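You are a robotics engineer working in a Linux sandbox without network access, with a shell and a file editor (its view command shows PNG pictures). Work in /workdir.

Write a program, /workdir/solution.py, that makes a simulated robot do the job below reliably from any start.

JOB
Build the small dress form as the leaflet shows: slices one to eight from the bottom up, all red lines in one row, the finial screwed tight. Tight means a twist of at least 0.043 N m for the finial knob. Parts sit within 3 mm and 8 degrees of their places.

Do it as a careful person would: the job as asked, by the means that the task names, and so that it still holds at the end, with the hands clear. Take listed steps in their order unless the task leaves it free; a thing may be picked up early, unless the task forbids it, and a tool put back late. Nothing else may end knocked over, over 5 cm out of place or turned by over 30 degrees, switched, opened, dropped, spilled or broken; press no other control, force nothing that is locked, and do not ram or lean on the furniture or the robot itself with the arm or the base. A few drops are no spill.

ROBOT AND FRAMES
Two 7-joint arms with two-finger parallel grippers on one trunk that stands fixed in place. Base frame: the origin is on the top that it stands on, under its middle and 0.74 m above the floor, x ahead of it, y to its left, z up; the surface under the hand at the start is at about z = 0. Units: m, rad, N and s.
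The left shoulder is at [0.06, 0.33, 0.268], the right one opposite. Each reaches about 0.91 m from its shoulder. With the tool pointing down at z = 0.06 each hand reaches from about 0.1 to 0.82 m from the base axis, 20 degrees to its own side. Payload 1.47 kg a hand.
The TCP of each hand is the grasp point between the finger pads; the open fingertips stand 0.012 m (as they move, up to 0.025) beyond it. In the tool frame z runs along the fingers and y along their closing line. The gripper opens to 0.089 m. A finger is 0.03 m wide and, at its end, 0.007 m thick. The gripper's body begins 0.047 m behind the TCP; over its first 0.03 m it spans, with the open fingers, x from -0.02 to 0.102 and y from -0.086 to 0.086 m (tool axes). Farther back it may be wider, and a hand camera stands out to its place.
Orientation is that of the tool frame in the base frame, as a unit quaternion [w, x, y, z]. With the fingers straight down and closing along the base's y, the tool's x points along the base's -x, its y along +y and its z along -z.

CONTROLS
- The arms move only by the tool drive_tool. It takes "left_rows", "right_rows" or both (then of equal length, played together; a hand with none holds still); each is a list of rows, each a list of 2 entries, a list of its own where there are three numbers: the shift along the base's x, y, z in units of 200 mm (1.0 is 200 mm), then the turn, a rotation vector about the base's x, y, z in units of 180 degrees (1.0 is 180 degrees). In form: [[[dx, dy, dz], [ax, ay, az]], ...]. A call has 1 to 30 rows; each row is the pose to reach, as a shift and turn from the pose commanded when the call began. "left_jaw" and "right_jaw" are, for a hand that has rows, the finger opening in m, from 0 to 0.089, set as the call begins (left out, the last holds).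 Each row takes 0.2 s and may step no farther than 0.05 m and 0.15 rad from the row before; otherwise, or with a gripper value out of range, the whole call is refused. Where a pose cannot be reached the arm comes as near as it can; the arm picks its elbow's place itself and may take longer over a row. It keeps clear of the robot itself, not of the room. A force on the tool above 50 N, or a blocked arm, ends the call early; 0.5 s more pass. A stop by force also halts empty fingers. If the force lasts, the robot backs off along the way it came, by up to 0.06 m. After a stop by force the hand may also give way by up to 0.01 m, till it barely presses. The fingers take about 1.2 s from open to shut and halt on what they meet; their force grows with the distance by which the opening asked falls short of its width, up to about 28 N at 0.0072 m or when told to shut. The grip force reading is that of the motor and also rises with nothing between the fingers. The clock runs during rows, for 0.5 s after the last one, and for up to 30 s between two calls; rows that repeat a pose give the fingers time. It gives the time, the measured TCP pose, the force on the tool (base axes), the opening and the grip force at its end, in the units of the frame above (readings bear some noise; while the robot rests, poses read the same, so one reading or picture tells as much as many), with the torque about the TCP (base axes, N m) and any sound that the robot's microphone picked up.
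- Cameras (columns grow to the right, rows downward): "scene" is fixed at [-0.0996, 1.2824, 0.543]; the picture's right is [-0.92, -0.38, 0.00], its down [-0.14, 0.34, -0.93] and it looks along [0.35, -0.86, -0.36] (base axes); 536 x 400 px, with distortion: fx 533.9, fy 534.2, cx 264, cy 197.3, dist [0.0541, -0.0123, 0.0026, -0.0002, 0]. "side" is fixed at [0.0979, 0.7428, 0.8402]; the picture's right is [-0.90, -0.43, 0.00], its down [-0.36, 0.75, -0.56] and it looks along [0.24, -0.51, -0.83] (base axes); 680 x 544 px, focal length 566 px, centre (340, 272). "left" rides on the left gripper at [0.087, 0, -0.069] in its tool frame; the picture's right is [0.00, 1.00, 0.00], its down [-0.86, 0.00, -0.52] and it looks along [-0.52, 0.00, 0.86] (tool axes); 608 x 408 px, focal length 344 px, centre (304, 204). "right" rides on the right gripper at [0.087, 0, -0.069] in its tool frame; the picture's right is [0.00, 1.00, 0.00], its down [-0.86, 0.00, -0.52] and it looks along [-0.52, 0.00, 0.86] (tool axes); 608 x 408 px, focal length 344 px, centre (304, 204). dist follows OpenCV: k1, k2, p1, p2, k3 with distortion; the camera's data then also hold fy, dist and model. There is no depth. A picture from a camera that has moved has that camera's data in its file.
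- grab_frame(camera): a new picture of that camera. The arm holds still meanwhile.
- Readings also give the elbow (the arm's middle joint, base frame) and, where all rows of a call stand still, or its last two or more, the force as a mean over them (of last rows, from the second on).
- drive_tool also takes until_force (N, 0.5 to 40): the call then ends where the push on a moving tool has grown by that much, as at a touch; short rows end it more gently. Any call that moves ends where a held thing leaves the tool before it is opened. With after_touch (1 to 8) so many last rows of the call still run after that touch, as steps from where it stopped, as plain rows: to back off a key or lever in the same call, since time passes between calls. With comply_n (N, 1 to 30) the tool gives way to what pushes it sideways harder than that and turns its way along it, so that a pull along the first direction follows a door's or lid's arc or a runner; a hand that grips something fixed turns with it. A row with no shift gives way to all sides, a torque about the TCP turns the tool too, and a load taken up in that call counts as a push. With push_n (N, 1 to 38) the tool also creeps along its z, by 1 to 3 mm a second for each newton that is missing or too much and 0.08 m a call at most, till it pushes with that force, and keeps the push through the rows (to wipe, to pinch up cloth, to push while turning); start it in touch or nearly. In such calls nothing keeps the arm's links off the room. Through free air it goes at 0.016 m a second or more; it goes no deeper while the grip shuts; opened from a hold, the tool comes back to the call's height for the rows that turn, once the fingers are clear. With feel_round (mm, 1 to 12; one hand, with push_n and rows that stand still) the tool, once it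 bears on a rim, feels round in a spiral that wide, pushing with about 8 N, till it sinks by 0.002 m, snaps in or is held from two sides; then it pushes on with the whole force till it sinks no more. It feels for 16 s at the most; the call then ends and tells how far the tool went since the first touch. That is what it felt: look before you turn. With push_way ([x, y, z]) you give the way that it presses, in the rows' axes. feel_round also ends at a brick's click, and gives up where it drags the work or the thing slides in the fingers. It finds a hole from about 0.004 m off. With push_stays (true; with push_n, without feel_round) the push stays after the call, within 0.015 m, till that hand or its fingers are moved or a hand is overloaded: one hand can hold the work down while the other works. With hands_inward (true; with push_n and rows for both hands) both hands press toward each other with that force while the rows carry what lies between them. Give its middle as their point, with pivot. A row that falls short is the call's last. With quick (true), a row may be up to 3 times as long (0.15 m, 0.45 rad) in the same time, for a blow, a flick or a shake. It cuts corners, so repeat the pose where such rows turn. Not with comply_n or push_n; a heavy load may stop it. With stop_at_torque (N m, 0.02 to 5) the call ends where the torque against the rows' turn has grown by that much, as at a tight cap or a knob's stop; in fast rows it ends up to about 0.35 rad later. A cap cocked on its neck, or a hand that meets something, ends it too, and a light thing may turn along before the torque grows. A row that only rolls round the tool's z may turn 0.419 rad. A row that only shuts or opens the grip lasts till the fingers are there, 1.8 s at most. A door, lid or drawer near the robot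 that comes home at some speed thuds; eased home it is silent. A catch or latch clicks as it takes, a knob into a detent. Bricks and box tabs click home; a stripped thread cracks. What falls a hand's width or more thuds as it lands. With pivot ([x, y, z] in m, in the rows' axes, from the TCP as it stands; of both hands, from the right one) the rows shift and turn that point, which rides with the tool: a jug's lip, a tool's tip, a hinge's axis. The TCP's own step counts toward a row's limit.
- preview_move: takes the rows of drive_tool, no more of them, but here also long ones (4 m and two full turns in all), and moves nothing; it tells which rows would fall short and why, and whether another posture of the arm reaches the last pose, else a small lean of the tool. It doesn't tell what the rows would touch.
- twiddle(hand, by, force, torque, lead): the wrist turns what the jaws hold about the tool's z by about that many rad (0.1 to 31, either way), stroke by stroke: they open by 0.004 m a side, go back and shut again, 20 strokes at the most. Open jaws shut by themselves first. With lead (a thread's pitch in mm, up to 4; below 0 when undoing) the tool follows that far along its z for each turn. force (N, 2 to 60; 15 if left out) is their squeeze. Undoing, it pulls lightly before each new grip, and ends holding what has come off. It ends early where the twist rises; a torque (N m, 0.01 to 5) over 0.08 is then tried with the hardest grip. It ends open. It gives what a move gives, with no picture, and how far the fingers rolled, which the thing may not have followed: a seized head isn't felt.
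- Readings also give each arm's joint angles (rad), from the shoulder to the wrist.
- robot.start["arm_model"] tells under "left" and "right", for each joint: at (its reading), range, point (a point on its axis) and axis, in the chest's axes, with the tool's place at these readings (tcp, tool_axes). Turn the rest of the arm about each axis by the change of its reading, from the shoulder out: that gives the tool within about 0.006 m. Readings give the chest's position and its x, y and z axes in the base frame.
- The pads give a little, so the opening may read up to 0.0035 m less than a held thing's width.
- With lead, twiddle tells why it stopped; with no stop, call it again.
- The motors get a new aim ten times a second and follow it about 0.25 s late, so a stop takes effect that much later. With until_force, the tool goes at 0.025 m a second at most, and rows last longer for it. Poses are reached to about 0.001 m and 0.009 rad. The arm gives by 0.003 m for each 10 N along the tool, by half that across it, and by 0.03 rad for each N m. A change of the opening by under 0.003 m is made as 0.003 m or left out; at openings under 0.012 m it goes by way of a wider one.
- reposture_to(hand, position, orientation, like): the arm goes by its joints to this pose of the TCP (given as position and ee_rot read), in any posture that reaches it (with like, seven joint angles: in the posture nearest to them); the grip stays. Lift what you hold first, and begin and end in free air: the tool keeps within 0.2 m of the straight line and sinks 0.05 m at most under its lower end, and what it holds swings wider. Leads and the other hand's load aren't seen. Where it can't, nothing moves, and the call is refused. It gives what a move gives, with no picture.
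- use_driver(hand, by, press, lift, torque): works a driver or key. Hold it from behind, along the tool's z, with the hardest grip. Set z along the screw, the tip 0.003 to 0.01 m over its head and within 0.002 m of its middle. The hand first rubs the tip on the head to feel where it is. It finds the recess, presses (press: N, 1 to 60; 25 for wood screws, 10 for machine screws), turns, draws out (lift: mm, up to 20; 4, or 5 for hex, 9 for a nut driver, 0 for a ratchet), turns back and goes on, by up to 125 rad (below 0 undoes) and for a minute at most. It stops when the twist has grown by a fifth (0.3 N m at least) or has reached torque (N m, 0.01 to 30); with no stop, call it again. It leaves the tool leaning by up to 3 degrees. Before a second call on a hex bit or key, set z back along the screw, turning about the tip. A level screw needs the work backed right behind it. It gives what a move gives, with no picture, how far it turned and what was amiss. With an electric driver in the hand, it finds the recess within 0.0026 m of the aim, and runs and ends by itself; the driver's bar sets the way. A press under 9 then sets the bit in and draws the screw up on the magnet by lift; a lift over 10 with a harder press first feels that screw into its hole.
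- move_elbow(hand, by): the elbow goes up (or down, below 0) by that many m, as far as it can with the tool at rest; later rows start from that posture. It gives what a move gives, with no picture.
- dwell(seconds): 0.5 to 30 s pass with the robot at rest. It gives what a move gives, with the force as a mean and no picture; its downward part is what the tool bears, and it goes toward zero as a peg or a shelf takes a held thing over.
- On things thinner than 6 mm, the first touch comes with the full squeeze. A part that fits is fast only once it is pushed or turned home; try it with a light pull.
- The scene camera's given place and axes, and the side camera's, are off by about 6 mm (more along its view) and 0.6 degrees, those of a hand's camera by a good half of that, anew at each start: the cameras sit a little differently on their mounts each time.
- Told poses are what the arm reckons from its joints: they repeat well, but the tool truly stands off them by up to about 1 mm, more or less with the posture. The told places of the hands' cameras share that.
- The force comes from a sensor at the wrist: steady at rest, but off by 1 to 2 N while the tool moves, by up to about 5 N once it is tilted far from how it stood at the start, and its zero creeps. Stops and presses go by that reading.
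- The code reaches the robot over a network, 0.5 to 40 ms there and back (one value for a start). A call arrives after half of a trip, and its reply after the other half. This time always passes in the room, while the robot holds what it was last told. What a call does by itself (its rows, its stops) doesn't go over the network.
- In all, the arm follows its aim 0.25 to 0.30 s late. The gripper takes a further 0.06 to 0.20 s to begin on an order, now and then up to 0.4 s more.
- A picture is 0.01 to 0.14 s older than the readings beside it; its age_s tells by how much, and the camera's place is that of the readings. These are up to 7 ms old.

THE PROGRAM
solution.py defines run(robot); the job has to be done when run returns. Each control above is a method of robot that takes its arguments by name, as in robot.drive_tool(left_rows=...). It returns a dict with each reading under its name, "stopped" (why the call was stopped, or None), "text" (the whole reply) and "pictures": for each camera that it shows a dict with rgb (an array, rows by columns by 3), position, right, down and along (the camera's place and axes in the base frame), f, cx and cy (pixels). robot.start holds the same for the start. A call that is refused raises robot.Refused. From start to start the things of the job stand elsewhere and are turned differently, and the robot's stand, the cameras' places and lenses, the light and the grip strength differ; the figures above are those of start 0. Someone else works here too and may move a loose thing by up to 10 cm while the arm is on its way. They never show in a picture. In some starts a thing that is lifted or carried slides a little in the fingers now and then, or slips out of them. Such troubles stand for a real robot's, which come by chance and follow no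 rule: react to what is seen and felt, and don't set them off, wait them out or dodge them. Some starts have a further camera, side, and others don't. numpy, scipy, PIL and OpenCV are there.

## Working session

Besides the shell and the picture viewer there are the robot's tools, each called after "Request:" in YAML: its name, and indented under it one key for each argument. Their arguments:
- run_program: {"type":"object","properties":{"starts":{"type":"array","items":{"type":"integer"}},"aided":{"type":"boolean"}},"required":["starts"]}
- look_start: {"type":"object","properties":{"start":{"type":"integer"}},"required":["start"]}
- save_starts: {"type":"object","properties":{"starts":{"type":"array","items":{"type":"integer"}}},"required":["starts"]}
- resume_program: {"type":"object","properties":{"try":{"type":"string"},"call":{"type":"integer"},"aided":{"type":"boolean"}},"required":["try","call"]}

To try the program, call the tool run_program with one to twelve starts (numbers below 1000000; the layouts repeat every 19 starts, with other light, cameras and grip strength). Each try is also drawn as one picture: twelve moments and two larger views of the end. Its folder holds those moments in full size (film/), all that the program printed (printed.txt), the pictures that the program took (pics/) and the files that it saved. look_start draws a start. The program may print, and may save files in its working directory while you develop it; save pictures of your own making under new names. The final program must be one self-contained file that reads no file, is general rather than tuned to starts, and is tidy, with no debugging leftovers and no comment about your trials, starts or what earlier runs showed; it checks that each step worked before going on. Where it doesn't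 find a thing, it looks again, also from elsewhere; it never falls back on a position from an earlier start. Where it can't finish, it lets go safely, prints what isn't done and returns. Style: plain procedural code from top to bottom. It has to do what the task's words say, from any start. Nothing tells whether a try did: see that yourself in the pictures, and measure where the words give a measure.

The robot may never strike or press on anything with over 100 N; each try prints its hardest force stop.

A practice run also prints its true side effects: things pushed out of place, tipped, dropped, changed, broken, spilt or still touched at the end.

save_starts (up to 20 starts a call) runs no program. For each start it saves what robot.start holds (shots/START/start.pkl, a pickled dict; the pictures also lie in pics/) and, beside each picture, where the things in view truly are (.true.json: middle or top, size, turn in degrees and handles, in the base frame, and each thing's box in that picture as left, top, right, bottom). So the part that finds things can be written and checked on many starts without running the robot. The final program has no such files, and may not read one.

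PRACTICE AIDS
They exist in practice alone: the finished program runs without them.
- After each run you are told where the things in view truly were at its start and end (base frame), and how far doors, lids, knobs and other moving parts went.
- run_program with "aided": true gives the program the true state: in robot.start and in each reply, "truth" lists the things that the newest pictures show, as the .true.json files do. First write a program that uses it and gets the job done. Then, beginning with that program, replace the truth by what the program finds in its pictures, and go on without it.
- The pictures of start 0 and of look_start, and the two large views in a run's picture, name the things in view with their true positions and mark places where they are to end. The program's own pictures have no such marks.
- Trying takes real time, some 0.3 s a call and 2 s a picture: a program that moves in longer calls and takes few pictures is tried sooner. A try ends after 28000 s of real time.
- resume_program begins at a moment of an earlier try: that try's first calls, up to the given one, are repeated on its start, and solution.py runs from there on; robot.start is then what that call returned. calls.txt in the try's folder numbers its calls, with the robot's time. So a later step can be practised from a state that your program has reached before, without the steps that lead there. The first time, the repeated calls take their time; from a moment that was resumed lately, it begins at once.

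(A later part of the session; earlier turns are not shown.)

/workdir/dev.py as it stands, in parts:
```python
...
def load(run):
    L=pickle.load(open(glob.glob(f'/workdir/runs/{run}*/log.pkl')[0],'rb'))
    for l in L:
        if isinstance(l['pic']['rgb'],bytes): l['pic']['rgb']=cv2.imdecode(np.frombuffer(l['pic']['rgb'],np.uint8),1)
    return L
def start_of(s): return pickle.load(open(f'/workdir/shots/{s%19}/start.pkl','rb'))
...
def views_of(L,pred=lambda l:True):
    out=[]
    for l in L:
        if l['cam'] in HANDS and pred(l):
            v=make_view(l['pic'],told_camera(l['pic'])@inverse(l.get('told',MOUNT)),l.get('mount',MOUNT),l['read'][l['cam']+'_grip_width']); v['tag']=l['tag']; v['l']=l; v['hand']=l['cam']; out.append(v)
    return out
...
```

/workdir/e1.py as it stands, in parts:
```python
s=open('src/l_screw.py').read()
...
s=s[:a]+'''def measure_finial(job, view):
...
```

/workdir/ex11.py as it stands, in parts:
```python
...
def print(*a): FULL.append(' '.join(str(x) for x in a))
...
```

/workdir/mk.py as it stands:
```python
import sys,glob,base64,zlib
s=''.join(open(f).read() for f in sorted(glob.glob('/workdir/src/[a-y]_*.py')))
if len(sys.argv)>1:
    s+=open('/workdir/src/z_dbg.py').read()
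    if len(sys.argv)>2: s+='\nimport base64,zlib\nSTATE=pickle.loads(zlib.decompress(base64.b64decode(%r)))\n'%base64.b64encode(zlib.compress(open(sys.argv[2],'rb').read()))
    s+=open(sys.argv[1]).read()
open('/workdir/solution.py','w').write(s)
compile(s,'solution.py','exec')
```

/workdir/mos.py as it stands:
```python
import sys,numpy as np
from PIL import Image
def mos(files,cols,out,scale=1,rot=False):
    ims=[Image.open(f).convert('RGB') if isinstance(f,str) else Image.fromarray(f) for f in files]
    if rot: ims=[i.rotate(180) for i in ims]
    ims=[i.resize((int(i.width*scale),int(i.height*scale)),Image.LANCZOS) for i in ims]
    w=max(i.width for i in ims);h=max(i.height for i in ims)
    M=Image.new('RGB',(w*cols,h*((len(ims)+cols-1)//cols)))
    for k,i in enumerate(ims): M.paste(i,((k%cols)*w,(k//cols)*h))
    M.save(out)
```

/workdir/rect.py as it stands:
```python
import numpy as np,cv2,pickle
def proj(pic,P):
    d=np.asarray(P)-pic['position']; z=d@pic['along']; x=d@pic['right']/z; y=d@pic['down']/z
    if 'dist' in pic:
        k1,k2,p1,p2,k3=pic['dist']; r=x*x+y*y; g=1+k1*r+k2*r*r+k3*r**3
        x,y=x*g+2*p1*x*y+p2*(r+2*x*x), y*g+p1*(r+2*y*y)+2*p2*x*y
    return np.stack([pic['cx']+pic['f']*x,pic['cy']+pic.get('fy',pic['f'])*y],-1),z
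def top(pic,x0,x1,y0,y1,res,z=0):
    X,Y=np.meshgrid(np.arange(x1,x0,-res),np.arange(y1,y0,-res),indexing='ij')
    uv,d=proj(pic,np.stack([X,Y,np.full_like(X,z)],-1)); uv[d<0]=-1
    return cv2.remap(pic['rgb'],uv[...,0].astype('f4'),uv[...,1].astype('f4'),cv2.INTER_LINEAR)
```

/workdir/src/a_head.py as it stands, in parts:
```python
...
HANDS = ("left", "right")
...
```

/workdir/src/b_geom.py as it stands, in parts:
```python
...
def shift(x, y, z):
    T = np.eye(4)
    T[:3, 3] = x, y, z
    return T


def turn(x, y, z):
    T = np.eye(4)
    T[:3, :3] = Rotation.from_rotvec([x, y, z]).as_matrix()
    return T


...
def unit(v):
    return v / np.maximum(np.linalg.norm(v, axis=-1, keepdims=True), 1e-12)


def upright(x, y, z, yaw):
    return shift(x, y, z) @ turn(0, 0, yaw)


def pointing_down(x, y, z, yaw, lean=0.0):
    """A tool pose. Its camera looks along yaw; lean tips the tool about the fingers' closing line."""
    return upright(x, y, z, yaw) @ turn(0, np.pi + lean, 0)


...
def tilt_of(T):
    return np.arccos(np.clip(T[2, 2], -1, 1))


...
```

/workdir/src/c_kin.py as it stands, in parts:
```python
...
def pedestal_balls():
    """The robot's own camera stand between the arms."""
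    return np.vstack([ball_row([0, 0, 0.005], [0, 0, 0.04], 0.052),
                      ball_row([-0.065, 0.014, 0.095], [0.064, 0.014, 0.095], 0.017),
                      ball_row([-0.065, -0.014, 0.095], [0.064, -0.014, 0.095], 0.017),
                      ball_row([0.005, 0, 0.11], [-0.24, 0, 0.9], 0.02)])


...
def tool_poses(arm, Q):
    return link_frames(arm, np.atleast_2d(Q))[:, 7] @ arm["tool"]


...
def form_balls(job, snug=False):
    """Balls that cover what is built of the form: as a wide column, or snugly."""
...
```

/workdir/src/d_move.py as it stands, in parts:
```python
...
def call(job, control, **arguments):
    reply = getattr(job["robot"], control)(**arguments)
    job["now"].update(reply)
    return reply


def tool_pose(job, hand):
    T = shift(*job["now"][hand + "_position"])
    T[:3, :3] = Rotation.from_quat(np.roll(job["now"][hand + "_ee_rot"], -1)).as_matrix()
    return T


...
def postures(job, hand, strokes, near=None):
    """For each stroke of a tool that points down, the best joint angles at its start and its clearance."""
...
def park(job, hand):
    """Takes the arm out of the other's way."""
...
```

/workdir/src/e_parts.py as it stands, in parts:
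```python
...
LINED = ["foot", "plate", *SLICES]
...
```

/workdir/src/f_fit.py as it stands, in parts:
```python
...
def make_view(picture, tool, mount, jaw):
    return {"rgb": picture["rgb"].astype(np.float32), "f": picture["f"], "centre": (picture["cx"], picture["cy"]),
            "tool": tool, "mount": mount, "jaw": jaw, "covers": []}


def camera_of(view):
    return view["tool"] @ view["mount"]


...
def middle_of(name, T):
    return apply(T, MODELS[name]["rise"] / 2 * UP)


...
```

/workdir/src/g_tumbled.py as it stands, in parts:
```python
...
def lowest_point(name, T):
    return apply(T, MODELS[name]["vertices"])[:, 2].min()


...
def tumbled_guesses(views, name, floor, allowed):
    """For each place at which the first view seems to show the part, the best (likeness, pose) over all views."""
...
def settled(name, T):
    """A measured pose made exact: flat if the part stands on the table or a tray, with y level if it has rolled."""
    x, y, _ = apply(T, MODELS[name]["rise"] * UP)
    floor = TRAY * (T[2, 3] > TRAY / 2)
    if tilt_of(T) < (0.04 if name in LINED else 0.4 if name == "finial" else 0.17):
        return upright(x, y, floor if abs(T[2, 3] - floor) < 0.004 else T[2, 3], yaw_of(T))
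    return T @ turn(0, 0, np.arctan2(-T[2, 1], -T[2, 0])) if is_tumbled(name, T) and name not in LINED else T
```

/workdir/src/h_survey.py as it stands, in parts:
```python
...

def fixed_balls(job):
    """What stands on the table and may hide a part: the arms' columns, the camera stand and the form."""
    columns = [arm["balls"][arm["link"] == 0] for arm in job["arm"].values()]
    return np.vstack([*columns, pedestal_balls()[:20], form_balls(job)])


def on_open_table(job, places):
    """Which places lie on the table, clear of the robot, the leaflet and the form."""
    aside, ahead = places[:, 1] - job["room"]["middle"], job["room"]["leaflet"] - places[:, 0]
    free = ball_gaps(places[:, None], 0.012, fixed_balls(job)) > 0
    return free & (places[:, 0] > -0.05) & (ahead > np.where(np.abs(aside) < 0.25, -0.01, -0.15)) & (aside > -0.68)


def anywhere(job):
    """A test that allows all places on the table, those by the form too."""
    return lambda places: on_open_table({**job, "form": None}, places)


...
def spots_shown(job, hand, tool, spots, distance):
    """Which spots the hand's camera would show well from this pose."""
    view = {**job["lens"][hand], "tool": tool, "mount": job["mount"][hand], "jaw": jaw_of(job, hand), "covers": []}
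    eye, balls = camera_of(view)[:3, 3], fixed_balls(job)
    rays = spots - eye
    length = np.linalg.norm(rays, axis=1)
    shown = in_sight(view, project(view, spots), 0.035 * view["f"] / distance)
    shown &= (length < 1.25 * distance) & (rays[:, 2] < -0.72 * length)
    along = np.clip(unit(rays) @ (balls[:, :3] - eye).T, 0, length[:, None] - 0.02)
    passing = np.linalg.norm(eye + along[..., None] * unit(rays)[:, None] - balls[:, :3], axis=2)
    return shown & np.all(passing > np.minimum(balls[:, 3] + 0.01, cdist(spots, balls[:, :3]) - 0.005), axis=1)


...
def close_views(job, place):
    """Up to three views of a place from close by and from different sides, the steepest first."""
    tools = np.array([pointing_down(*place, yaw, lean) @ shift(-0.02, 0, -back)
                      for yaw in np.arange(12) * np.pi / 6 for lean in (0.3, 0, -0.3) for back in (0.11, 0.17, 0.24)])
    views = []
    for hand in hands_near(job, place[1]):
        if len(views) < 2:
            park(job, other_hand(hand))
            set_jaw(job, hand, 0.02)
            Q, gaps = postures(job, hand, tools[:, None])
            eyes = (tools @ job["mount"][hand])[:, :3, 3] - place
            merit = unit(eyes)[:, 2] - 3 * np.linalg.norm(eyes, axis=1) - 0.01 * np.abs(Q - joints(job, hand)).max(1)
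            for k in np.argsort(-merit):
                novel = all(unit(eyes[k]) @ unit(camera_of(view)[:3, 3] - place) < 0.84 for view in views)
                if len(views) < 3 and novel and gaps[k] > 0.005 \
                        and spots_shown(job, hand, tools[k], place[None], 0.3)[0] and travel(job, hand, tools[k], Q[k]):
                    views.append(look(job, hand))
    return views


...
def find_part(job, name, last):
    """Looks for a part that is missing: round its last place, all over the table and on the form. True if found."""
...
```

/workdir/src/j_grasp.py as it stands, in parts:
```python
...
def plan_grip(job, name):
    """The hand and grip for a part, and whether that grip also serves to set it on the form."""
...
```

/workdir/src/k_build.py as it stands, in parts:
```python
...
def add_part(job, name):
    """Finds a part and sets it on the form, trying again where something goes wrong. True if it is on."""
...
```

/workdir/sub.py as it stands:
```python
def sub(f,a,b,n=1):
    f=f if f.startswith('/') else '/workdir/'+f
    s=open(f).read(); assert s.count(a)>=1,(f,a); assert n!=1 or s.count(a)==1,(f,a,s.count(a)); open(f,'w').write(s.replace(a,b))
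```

View /workdir/v/a.png

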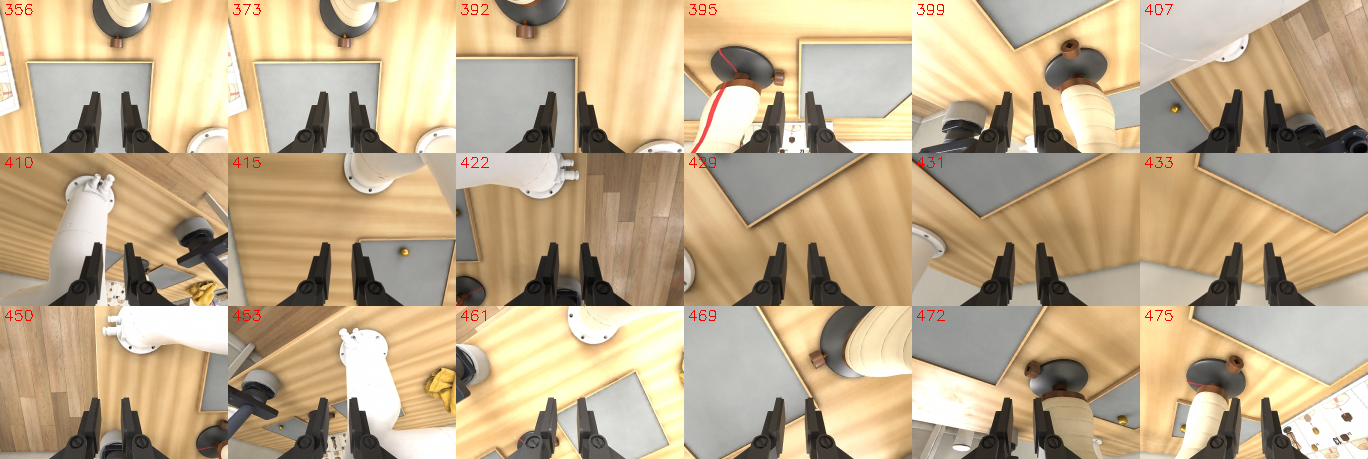

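```bash
cd /workdir && sed -n 333,382p runs/060_start176/full.txt | cut -c1-110 | tr '\n' ';'; cat > t41.py <<'E'
from dev import *
L=load('060_start176'); st=pickle.load(open('runs/060_start176/st_neckblock.pkl','rb'))
V={v['l']['n']:v for v in views_of(L,lambda l:349<=l['n']<=475)}
job={**st,'now':{},'sightings':[]}
name='neck block'
def sh(s,T): return '%.2f %s t%.0f low%.3f'%(s,middle_of(name,T).round(3),np.degrees(tilt_of(T)),lowest_point(name,T))
print()
for n,v in V.items():
    if not v['tag'].startswith('close') and n<402:
        g=tumbled_guesses([v],name,0.003,anywhere(job)); print(n,v['hand'],camera_of(v)[:3,3].round(2),[sh(*x) for x in g[:3]])
pickle.dump(0,open('/dev/null','wb'))
E
OMP_NUM_THREADS=1 python3 t41.py
```

```text
   ! 349 t434 reposture_to heard: thud|stopped (left hand): the held thing left the tool; the commanded pose i;#349 t434 travel left -> False;#349 t434 set_on left neck block -> False;The left hand has lost hold of: neck block;#351 t436 park right -> True;#352 t437 travel left -> True;#353 t437 park right -> True;#355 t442 travel left -> True;#357 t444 travel left -> True;#357 t444 park left -> True;#358 t445 close_views  -> ();#358 t445 examine neck block -> False;#359 t448 travel left -> True;#363 t456 travel left -> True;#367 t462 travel left -> True;#367 t462 park left -> True;#368 t464 travel right -> True;#370 t470 travel right -> True;#370 t470 park right -> True;#372 t473 travel left -> True;#374 t475 travel left -> True;#374 t475 park left -> True;#375 t476 close_views  -> ();#375 t476 examine neck block -> False;#375 t476 park left -> True;#376 t477 park right -> True;#377 t478 close_views  -> ();#377 t478 examine neck block -> False;#379 t483 travel right -> True;#381 t487 travel right -> True;#383 t491 travel right -> True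;#384 t491 park left -> True;#385 t495 travel right -> True;#387 t498 travel right -> True;#389 t502 travel right -> True;#389 t502 park right -> True;#391 t505 travel left -> True;#394 t508 travel left -> True;#398 t516 travel left -> True;#399 t516 close_views  -> ();#399 t516 examine neck block -> False;#400 t523 travel right -> True;#402 t528 travel right -> True;#404 t532 travel left -> True;#404 t532 park left -> True;#406 t535 travel right -> True;#409 t541 travel right -> True;#410 t541 close_views  -> ();#410 t541 examine neck block -> False;#411 t547 travel right -> True;
353 left [0.41 0.03 0.26] ['1.03 [0.311 0.069 0.022] t95 low0.008', '0.96 [0.311 0.067 0.014] t69 low-0.000', '0.83 [0.402 0.094 0.021] t58 low0.006']
360 left [ 0.41 -0.04  0.28] ['0.97 [0.302 0.071 0.013] t93 low0.000', '0.86 [ 0.487 -0.096  0.017] t109 low0.002', '0.83 [0.234 0.094 0.016] t59 low0.001']
364 left [0.07 0.01 0.25] ['1.01 [0.294 0.007 0.017] t145 low0.003', '0.94 [0.284 0.09  0.019] t62 low0.004', '0.85 [ 0.279 -0.081  0.016] t46 low0.001']
369 right [0.51 0.1  0.25] ['1.19 [0.31  0.069 0.019] t123 low0.005', '1.11 [0.299 0.005 0.022] t158 low0.007', '0.91 [0.411 0.101 0.018] t101 low0.004']
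380 right [0.24 0.22 0.27] ['1.39 [0.301 0.072 0.013] t92 low0.000', '0.89 [0.39  0.103 0.017] t110 low0.003', '0.89 [ 0.26  -0.011  0.018] t127 low0.003']
382 right [0.41 0.17 0.28] ['1.25 [0.303 0.072 0.013] t86 low-0.001', '0.96 [ 0.309 -0.082  0.015] t43 low0.000', '0.82 [0.403 0.103 0.017] t94 low0.004']
384 right [ 0.51 -0.06  0.26] ['1.04 [0.313 0.064 0.017] t129 low0.003', '0.89 [0.415 0.095 0.017] t59 low0.002', '0.88 [0.465 0.095 0.017] t126 low0.003']
386 right [ 0.35 -0.31  0.28] ['0.97 [ 0.105 -0.391  0.019] t109 low0.005', '0.95 [ 0.296 -0.006  0.022] t165 low0.006', '0.86 [ 0.36  -0.355  0.016] t71 low0.001']
388 right [ 0.29 -0.2   0.28] ['1.13 [0.241 0.101 0.017] t109 low0.003', '0.94 [0.349 0.087 0.017] t139 low0.004', '0.55 [ 0.298 -0.048  0.018] t75 low0.003']
401 right [ 0.55 -0.17  0.28] ['1.13 [0.292 0.01  0.017] t135 low0.003', '1.11 [0.31  0.065 0.016] t68 low0.002', '0.83 [ 0.391 -0.347  0.017] t115 low0.003']
```

```bash
cd /workdir && cat > t42.py <<'E'
from dev import *
import dev
def fake_job(run,part):
    st=pickle.load(open(f'runs/{run}/st_{part}.pkl','rb')); n=int(run.split('start')[1]); s=start_of(n)
    job={**st,'now':{k:v for k,v in s.items()},'chance':np.random.default_rng(0),'sightings':[],'shut':dict.fromkeys(HANDS,False),'tried grips':[],'tried ways':[]}
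    job['lens']={h:make_view(s['pictures'][h],None,None,0) for h in HANDS}
    return job
def _swing(job,hand,posture,goal=None,splits=2):
    T=tool_poses(job['arm'][hand],posture)[0] if goal is None else goal
    job['now'].update({hand+'_joint angles':posture,hand+'_position':T[:3,3],hand+'_ee_rot':np.roll(Rotation.from_matrix(T[:3,:3]).as_quat(),1)}); return True
def _jaw(job,hand,w): job['now'][hand+'_grip_width']=w
def _look(job,hand): return {**job['lens'][hand],'tool':tool_pose(job,hand),'mount':job['mount'][hand],'jaw':0.02,'covers':[]}
dev.swing=_swing; dev.set_jaw=_jaw; dev.look=_look
if __name__=='__main__':
  tot=[];t0=time.time();dist=[]
  for run in ['060_start176','060_start178','060_start179','060_start180','060_start181']:
    for part in ('slice4','neckblock'):
        job=fake_job(run,part); o=''
        for h in HANDS: park(job,h)
        for r in (0.062,0.09):
            for a in np.arange(8)*np.pi/4:
                p=job['form'][:3,3]+[r*np.cos(a),r*np.sin(a),0.015]
                V=close_views(job,p); o+=str(len(V)); tot.append(len(V)); dist+=[np.linalg.norm(camera_of(v)[:3,3]-p) for v in V]
            o+=' '
        print(run,part,o,flush=True)
  print(np.bincount(tot),'%.0fs'%(time.time()-t0),np.percentile(dist,[10,50,90]).round(3))
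E
OMP_NUM_THREADS=1 python3 t42.py
```

```text
060_start176 slice4 32332232 33333333 
060_start176 neckblock 11111111 23233323 
060_start178 slice4 32322212 33323333 
060_start178 neckblock 11111111 23222323 
060_start179 slice4 33333222 33333333 
060_start179 neckblock 11111111 33333323 
060_start180 slice4 22332232 33323333 
060_start180 neckblock 11111111 33322323 
060_start181 slice4 22222222 33333333 
060_start181 neckblock 11111111 23232323 
[ 0 41 43 76] 39s [0.189 0.243 0.253]
```

```bash
cd /workdir && grep -n "fixed_balls" src/*.py; python3 - <<'E'
from sub import sub
sub('src/h_survey.py','def fixed_balls(job):','def fixed_balls(job, snug=False):')
sub('src/h_survey.py','pedestal_balls()[:20], form_balls(job)])','pedestal_balls()[:20], form_balls(job, snug)])')
sub('src/h_survey.py','camera_of(view)[:3, 3], fixed_balls(job)','camera_of(view)[:3, 3], fixed_balls(job, True)')
E
OMP_NUM_THREADS=1 python3 t42.py
```

```text
src/h_survey.py:5:def fixed_balls(job):
src/h_survey.py:14:    free = ball_gaps(places[:, None], 0.012, fixed_balls(job)) > 0
src/h_survey.py:32:    eye, balls = camera_of(view)[:3, 3], fixed_balls(job)
060_start176 slice4 33333333 33333333 
060_start176 neckblock 11111111 23233323 
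060_start178 slice4 23232333 33323333 
060_start178 neckblock 11111111 23222323 
060_start179 slice4 33333333 33333333 
060_start179 neckblock 11111111 33333323 
060_start180 slice4 33323233 33323333 
060_start180 neckblock 11111111 33322323 
060_start181 slice4 33333333 33333333 
060_start181 neckblock 11111111 23232323 
[ 0 40 23 97] 43s [0.189 0.243 0.253]
```

```bash
cd /workdir && cat > t43.py <<'E'
from t42 import *
job=fake_job('060_start179','neckblock')
for h in HANDS: park(job,h)
place=job['form'][:3,3]+[0,0.062,0.015]; hand='left'; job['now']['left_grip_width']=0.02
keys=[(round(np.degrees(yaw)),lean,back) for yaw in np.arange(12) * np.pi / 6 for lean in (0.3, 0, -0.3) for back in (0.11, 0.17, 0.24)]
tools = np.array([pointing_down(*place, np.radians(yaw), lean) @ shift(-0.02, 0, -back) for yaw,lean,back in keys])
Q,gaps=postures(job,hand,tools[:,None])
sh=np.array([spots_shown(job,hand,t,place[None],0.3)[0] for t in tools])
print((gaps>0.005).sum(),sh.sum())
for k,t,g,s in zip(keys,tools,gaps,sh):
    e=(t@job['mount'][hand])[:3,3]-place
    if g>0.005: print(k,s,unit(e).round(2),np.linalg.norm(e).round(2))
E
OMP_NUM_THREADS=1 python3 t43.py
```

```text
17 80
(0, 0.3, 0.24) True [ 0.07 -0.01  1.  ] 0.32
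(30, 0.3, 0.17) True [ 0.01 -0.    1.  ] 0.25
(30, 0.3, 0.24) True [0.06 0.03 1.  ] 0.32
(60, 0.3, 0.17) True [0.01 0.   1.  ] 0.25
(60, 0.3, 0.24) True [0.04 0.06 1.  ] 0.32
(90, 0.3, 0.17) True [0.01 0.   1.  ] 0.25
(90, 0.3, 0.24) True [0.01 0.07 1.  ] 0.32
(120, 0.3, 0.17) True [0.   0.01 1.  ] 0.25
(120, 0.3, 0.24) True [-0.03  0.06  1.  ] 0.32
(150, 0.3, 0.17) True [-0.    0.01  1.  ] 0.25
(150, 0.3, 0.24) True [-0.06  0.04  1.  ] 0.32
(180, 0.3, 0.24) True [-0.07  0.01  1.  ] 0.32
(210, -0.3, 0.24) True [0.44 0.26 0.86] 0.32
(240, -0.3, 0.24) True [0.25 0.44 0.86] 0.32
(270, -0.3, 0.24) True [-0.01  0.51  0.86] 0.32
(300, -0.3, 0.24) True [-0.26  0.44  0.86] 0.32
(330, -0.3, 0.24) True [-0.44  0.25  0.86] 0.32
```

```bash
cd /workdir && python3 - <<'E'
from sub import sub
sub('src/h_survey.py','''    tools = np.array([pointing_down(*place, yaw, lean) @ shift(-0.02, 0, -back)
                      for yaw in np.arange(12) * np.pi / 6 for lean in (0.3, 0, -0.3) for back in (0.11, 0.17, 0.24)])
''','''    tools = np.array([pointing_down(*place, yaw, lean) @ shift(-0.02, 0, -back) for yaw, lean, back
                      in product(np.arange(12) * np.pi / 6, (0.3, 0, -0.3, -0.45), (0.11, 0.17, 0.24))])
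''')
E
OMP_NUM_THREADS=1 python3 t42.py; python3 - <<'E'
import sys; sys.path.insert(0,'/workdir')
from sub import sub
sub('src/h_survey.py','''    tools = np.array([pointing_down(*place, yaw, lean) @ shift(-0.02, 0, -back) for yaw, lean, back
                      in product(np.arange(12) * np.pi / 6, (0.3, 0, -0.3, -0.45), (0.11, 0.17, 0.24))])
''','''    tools = np.array([pointing_down(*place, yaw, lean) @ shift(-0.02, side * back, -back) for yaw, lean, back, side
                      in product(np.arange(12) * np.pi / 6, (0.3, 0, -0.3, -0.45), (0.11, 0.17, 0.24), (0, 0.5, -0.5))])
''')
E
OMP_NUM_THREADS=1 python3 t42.py
```

```text
060_start176 slice4 33333333 33333333 
060_start176 neckblock 33333333 33333333 
060_start178 slice4 33333333 33333333 
060_start178 neckblock 33333333 33333333 
060_start179 slice4 33333333 33333333 
060_start179 neckblock 33333333 33333333 
060_start180 slice4 33333333 33333333 
060_start180 neckblock 33333333 33332333 
060_start181 slice4 33333333 33333333 
060_start181 neckblock 33333333 33333333 
[  0   0   1 159] 48s [0.189 0.246 0.254]
060_start176 slice4 33333333 33333333 
060_start176 neckblock 33333333 33333333 
060_start178 slice4 33333333 33333333 
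060_start178 neckblock 33333333 33333333 
060_start179 slice4 33333333 33333333 
060_start179 neckblock 33333333 33333333 
060_start180 slice4 33333333 33333333 
060_start180 neckblock 33233333 33333333 
060_start181 slice4 33333333 33333333 
060_start181 neckblock 33333333 33333333 
[  0   0   1 159] 74s [0.189 0.197 0.26 ]
```

```bash
cd /workdir && cat > t44.py <<'E'
from t42 import *
out=[]
for run in sys.argv[1:]:
    job=fake_job(run,'neckblock')
    for h in HANDS: park(job,h)
    print(run,job['room'],job['form'][:2,3].round(2))
    for x in np.arange(0.6,-0.03,-0.06):
        o=''
        for y in job['room']['middle']+np.arange(0.48,-0.62,-0.06):
            p=np.array([x,y,0.012])
            o+=(str(len(close_views(job,p))) if on_open_table(job,p[None])[0] else ' ')+' '
        print('%.2f'%x,o,flush=True)
E
cp src/h_survey.py /tmp/h_side.py
(OMP_NUM_THREADS=1 python3 t44.py 060_start178 060_start175 > /tmp/side.txt &) ; sleep 8; python3 - <<'E'
import sys; sys.path.insert(0,'/workdir')
from sub import sub
sub('src/h_survey.py','''    tools = np.array([pointing_down(*place, yaw, lean) @ shift(-0.02, side * back, -back) for yaw, lean, back, side
                      in product(np.arange(12) * np.pi / 6, (0.3, 0, -0.3, -0.45), (0.11, 0.17, 0.24), (0, 0.5, -0.5))])
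''','''    tools = np.array([pointing_down(*place, yaw, lean) @ shift(-0.02, 0, -back) for yaw, lean, back
                      in product(np.arange(12) * np.pi / 6, (0.3, 0, -0.3, -0.45), (0.11, 0.17, 0.24))])
''')
E
OMP_NUM_THREADS=1 python3 t44.py 060_start178 060_start175 > /tmp/plain.txt; sleep 60; paste /tmp/plain.txt /tmp/side.txt | cut -c1-130
```

```text
060_start178 {'leaflet': np.float64(0.416), 'middle': np.float64(0.010277057565696237)} [0.21 0.01]	060_start178 {'leaflet': np.fl
0.60                                       	0.60                                       
0.54 3 3 3 3                   3 3 3 3 3 2 	0.54 3 3 3 3                   3 3 3 3 3 3 
0.48 3 3 3 3                   3 3 3 3 3 3 	0.48 3 3 3 3                   3 3 3 3 3 3 
0.42 3 3 3 3 3 3 3 3 3 3 3 3 3 3 3 3 3 3 3 	0.42 3 3 3 3 3 3 3 3 3 3 3 3 3 3 3 3 3 3 3 
0.36 3 3 3 3 3 3 3 3 3 3 3 3 3 3 3 3 3 3 3 	0.36 3 3 3 3 3 3 3 3 3 3 3 3 3 3 3 3 3 3 3 
0.30 3 3 3 3 3 3 3 3 3 3 3 3 3 3 3 3 3 3 3 	0.30 3 3 3 3 3 3 3 3 3 3 3 3 3 3 3 3 3 3 3 
0.24 3 3 3 3 3 3 3 3   3 3 3 3 3 3 3 3 3 3 	0.24 3 3 3 3 3 3 3 3   3 3 3 3 3 3 3 3 3 3 
0.18 3 3 3 3 3 3 3 3   3 3 3 3 3 3 3 3 3 3 	0.18 3 3 3 3 3 3 3 3   3 3 3 3 3 3 3 3 3 3 
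0.12 3 3 3 3 3 3 3 3 3 3 3 3 3 3 3 3 3 3 3 	0.12 3 3 3 3 3 3 3 3 3 3 3 3 3 3 3 3 3 3 3 
0.06 3 3     3 3 3 3   3 3 3 3     3 3 3 3 	0.06 3 3     3 3 3 3   3 3 3 3     3 3 3 3 
0.00 3 3 3 3 3 3 3 3     3 3 3 3 3 3 3 3 3 	0.00 3 3 3 3 3 3 3 3     3 3 3 3 3 3 3 3 3 
060_start175 {'leaflet': np.float64(0.516), 'middle': np.float64(0.2143282555350925)} [0.28 0.21]	060_start175 {'leaflet': np.floa
0.60 3 3 3 3                   3 3 3 3 3 3 	0.60 3 3 3 3                   3 3 3 3 3 3 
0.54 3 3 3 3                   3 3 3 3 3 3 	0.54 3 3 3 3                   3 3 3 3 3 3 
0.48 3 3 3 3 3 3 3 3 3 3 3 3 3 3 3 3 3 3 3 	0.48 3 3 3 3 3 3 3 3 3 3 3 3 3 3 3 3 3 3 3 
0.42 3 3 3 3 3 3 3 3 3 3 3 3 3 3 3 3 3 3 3 	0.42 3 3 3 3 3 3 3 3 3 3 3 3 3 3 3 3 3 3 3 
0.36 3 3 3 3 3 3 3 3 3 3 3 3 3 3 3 3 3 3 3 	0.36 3 3 3 3 3 3 3 3 3 3 3 3 3 3 3 3 3 3 3 
0.30 3 3 3 3 3 3 3 3   3 3 3 3 3 3 3 3 3 3 	0.30 3 3 3 3 3 3 3 3   3 3 3 3 3 3 3 3 3 3 
0.24 3 3 3 3 3 3 3 3   3 3 3 3 3 3 3 3 3 3 	0.24 3 3 3 3 3 3 3 3   3 3 3 3 3 3 3 3 3 3 
0.18 3 3 3 3 3 3 3 3 2 3 3 3 3 3 3 3 3 3 2 	0.18 3 3 3 3 3 3 3 3 3 3 3 3 3 3 3 3 3 3 3 
0.12 3 3 3 3 3 3 3 3 2 3 3 3 3 3 3 3 3 2 1 	0.12 3 3 3 3 3 3 3 3 2 3 3 3 3 3 3 3 2 2 2 
0.06 3 3 3 3 3 3     3 3 3 3 3 3 3 1 0     	0.06 3 3 3 3 3 3     2 3 3 3 2 3 3 3 2     
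0.00 3 3 3 3 3 3 3 3 3 3 3     2 2 1 0 0 0 	
```

```bash
cd /workdir && cat > t45.py <<'E'
from t42 import *
dev.crowding=lambda *a:0.0
rng=np.random.default_rng(1)
def lying(name,kind,p):
    yaw=rng.uniform(0,6.28)
    R={'up':np.eye(4),'over':turn(np.pi-(0.2 if name in LINED else 0),0,0),'side':turn(0,np.pi/2,0)}[kind]
    T=upright(0,0,0,yaw)@R; T[2,3]=-lowest_point(name,T); T[:2,3]+=p[:2]-middle_of(name,T)[:2]
    return settled(name,T) if kind!='up' else T
for run in sys.argv[1:]:
  for name,kind,r in (('slice 3','up',0.085),('slice 3','over',0.085),('slice 7','up',0.085),('slice 7','over',0.085),('slice 8','up',0.085),('slice 8','over',0.085),('neck block','up',0.07),('neck block','side',0.068),('finial','side',0.067)):
    job=fake_job(run,name.replace(' ','')); o=''
    for h in HANDS: park(job,h)
    for extra in (0,0.025):
        for a in np.arange(8)*np.pi/4:
            p=job['form'][:3,3]+(r+extra)*np.array([np.cos(a),np.sin(a),0])
            job['sightings']=[(2,name,lying(name,kind,p),None)]; job['tried ways']=[]
            h,g,ts=plan_grip(job,name); o+='-' if h is None else h[0].upper() if ts else h[0]
        o+=' '
    print(run,'%-11s%-5s'%(name,kind),o,flush=True)
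E
(OMP_NUM_THREADS=1 python3 t45.py 060_start178 060_start181 > /tmp/a.txt 2>&1 &); OMP_NUM_THREADS=1 timeout 560 python3 t45.py 060_start176 060_start180; sleep 15; cat /tmp/a.txt
```

```text
060_start176 slice 3    up    LLLLLLRR LLLLLRRR 
060_start176 slice 3    over  lllllrrr lllllrrr 
060_start176 slice 7    up    LlLLLrRr LLLLLRrR 
060_start176 slice 7    over  lllll-rr llllrrrr 
060_start176 slice 8    up    lllllrrr LLLLLrRr 
060_start176 slice 8    over  rllllrr- rlllrrrr 
060_start176 neck block up    lllllrrr LLLllRrR 
060_start176 neck block side  rlllrrrr llllrrrr 
060_start176 finial     side  rllrlrrr llllrrrr 
060_start180 slice 3    up    LLLlRRRR LLLllRRR 
060_start180 slice 3    over  rlllrrrr lll-rrrr 
060_start180 slice 7    up    lLlllrRr LLRlrRrR 
060_start180 slice 7    over  rll--rrr r-l--rrr 
060_start180 slice 8    up    llll-rrr LLl-lRRR 
060_start180 slice 8    over  lll--rrr -ll-rrrr 
060_start180 neck block up    lllllrrr LLLllRrr 
060_start180 neck block side  rlllrrrr llll-rrr 
060_start180 finial     side  rll-lrrr lll--rrr 
060_start178 slice 3    up    LLLL-rRR LLLLlRRR 
060_start178 slice 3    over  llll-rrr llll-rrr 
060_start178 slice 7    up    LlLL-rRr LLLL-RRR 
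060_start178 slice 7    over  lllr-rr- llll--rr 
060_start178 slice 8    up    llll-rrr LlLL-rRr 
060_start178 slice 8    over  lll---r- lllr-rrr 
060_start178 neck block up    llll-rrr LLLl-RRR 
060_start178 neck block side  rlll--rr llll-lrr 
060_start178 finial     side  rll--rrr llll-rrr 
060_start181 slice 3    up    LLLLLRRR LLLLLRRR 
060_start181 slice 3    over  lllllrrr lllllrrr 
060_start181 slice 7    up    rLLllrRr LLLLLRRR 
060_start181 slice 7    over  lllllrrr l-lllrrr 
060_start181 slice 8    up    lllllrrr -lLllrRR 
060_start181 slice 8    over  lllllrrr -llllrrr 
060_start181 neck block up    lllllrrr lllllRRR 
060_start181 neck block side  -llllrrr lllllrrr 
060_start181 finial     side  rllllrrr -llllrrr 
```

```bash
cd /workdir && cat > ex22.py <<'E'

def traced(fname):
    f=globals()[fname]
    def g(job,*a,**k):
        r=f(job,*a,**k); print('#%d t%.0f'%(job.get('n',0),job['now']['time']),fname,len(r) if fname=='close_views' else r is not None and r is not False); return r
    globals()[fname]=g
for n in 'close_views examine grasp put_down set_on'.split(): traced(n)
def run(robot):
    job={'robot':robot,'now':dict(robot.start),'chance':np.random.default_rng(0),'shut':dict.fromkeys(HANDS,False),'tried grips':[],'tried ways':[],**STATE,'sightings':[]}
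    job['lens']={h:make_view(call(job,'grab_frame',camera=h)['pictures'][h],None,None,0) for h in HANDS}
    last=tool_pose(job,'left')@shift(0,0,0.04)
    print(find_part(job,'neck block',last), add_part(job,'neck block'))
E
python3 mk.py ex22.py runs/060_start176/st_neckblock.pkl
```

```text
(no output)
```

Request:
resume_program:
  try: "060_start176"
  call: 351

```text
start 176: the program ran to its end; ended at 605 s after 116 calls; force stops 0; side effects: none; picture: runs/061_start176/film.png
truly, at the start (base frame, m): dress form foot middle [0.292, 0.007, 0.015], turned -67.0 degrees; turned stem middle [0.259, -0.157, 0.024], turned -28.0 degrees; oval plate middle [0.272, 0.173, 0.016], turned -90.0 degrees; thigh slice middle [0.368, -0.158, 0.019], turned -85.0 degrees; hip slice middle [0.456, 0.191, 0.019], turned 97.0 degrees; high hip slice middle [0.457, -0.28, 0.019], turned -80.0 degrees; waist slice middle [0.356, 0.173, 0.019], turned -93.0 degrees; midriff slice middle [0.361, -0.263, 0.019], turned 84.0 degrees; bust slice middle [0.285, 0.311, 0.019], turned -49.0 degrees; chest slice middle [0.447, -0.156, 0.019], turned -87.0 degrees; shoulder slice middle [0.168, 0.271, 0.013], turned -80.0 degrees; neck block middle [0.37, 0.306, 0.018], turned -95.0 degrees; finial knob middle [0.271, -0.232, 0.017], turned 135.0 degrees; dress form leaflet middle [0.62, 0.007, 0.133], turned -89.0 degrees; stem tray middle [0.368, -0.22, 0.005], turned -89.0 degrees; slice tray middle [0.357, 0.235, 0.005], turned -90.0 degrees
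truly, at the end (base frame, m): dress form foot middle [0.292, 0.007, 0.015], turned -67.0 degrees; turned stem middle [0.293, 0.008, 0.036], turned 23.0 degrees; oval plate middle [0.294, 0.008, 0.056], turned -67.0 degrees; thigh slice middle [0.295, 0.009, 0.071], turned -67.0 degrees; hip slice middle [0.294, 0.008, 0.089], turned -67.0 degrees; high hip slice middle [0.294, 0.008, 0.107], turned -67.0 degrees; waist slice middle [0.291, 0.007, 0.124], turned -67.0 degrees; midriff slice middle [0.289, 0.006, 0.142], turned -67.0 degrees; bust slice middle [0.287, 0.005, 0.16], turned -67.0 degrees; chest slice middle [0.287, 0.006, 0.178], turned -67.0 degrees; shoulder slice middle [0.291, 0.007, 0.196], turned -66.0 degrees; neck block middle [0.291, 0.008, 0.213], turned -63.0 degrees; finial knob middle [0.271, -0.232, 0.017], turned 135.0 degrees; stem tray middle [0.368, -0.22, 0.005], turned -89.0 degrees; slice tray middle [0.357, 0.235, 0.005], turned -90.0 degrees; dress form leaflet middle [0.62, 0.007, 0.133], turned -89.0 degrees
#349 t445 close_views 3
#349 t445 examine False
#358 t462 close_views 3
#358 t462 examine False
#370 t477 close_views 3
#370 t477 examine True
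#379 t493 grasp True
   ! 383 t502 drive_tool stopped in row 14 (left hand): the force on the tool changed by as much as was asked
#385 t504 put_down True
#394 t514 close_views 3
#394 t514 examine True
#403 t531 grasp True
   ! 408 t543 drive_tool stopped in row 14 (left hand): the force on the tool changed by as much as was asked
#410 t546 put_down True
#419 t555 close_views 3
#419 t555 examine True
#426 t571 grasp True
   ! 434 t580 drive_tool stopped in row 11 (left hand): the force on the tool changed by as much as was asked
   ! 437 t584 drive_tool stopped in row 8 (left hand): the force on the tool changed by as much as was asked
   ! 440 t588 drive_tool stopped in row 8 (left hand): the force on the tool changed by as much as was asked
   ! 443 t591 drive_tool stopped in row 9 (left hand): the force on the tool changed by as much as was asked
   ! 446 t595 drive_tool stopped in row 9 (left hand): the force on the tool changed by as much as was asked
#451 t602 set_on True
True True
```

```bash
cd /workdir && ls runs/061_start176/pics | grep png | head -20 | tr '\n' ' '; cat pm.py
```

```text
395_left.png 396_right.png 398_left.png 401_left.png 403_left.png 405_left.png 408_left.png 412_left.png 415_left.png 417_left.png 421_left.png 424_left.png 427_left.png 430_left.png 433_left.png 435_left.png 445_left.png 449_left.png 451_left.png 453_left.png import sys,glob,os,cv2,numpy as np
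run=sys.argv[1]; a,b=int(sys.argv[2]),int(sys.argv[3]); cols=int(sys.argv[4]) if len(sys.argv)>4 else 4
sc=float(sys.argv[5]) if len(sys.argv)>5 else 0.66
fs=sorted(f for f in glob.glob(run+'/pics/*.png') if not os.path.basename(f).startswith('000'))
ims=[]
for k,f in enumerate(fs,1):
    if a<=k<=b:
        im=cv2.imread(f)[::-1,::-1].copy(); im=cv2.resize(im,None,fx=sc,fy=sc,interpolation=cv2.INTER_AREA)
        cv2.putText(im,f"{k} {os.path.basename(f)}",(5,18),0,0.5,(255,0,0),2); ims.append(im)
while len(ims)%cols: ims.append(ims[0]*0)
cv2.imwrite('v/a.png',np.vstack([np.hstack(ims[i:i+cols]) for i in range(0,len(ims),cols)]))
```

```bash
cd /workdir && python3 mk.py && wc solution.py && awk 'length>120' solution.py | head && grep -n "pickle\|open(\|DEBUG\|dbg\|truth\|imwrite\|trial\|start0" solution.py | head -20; python3 -c "import ast;ast.parse(open('solution.py').read())"; cp -r src old/src_062
```

```text
 1990 13162 98651 solution.py
```

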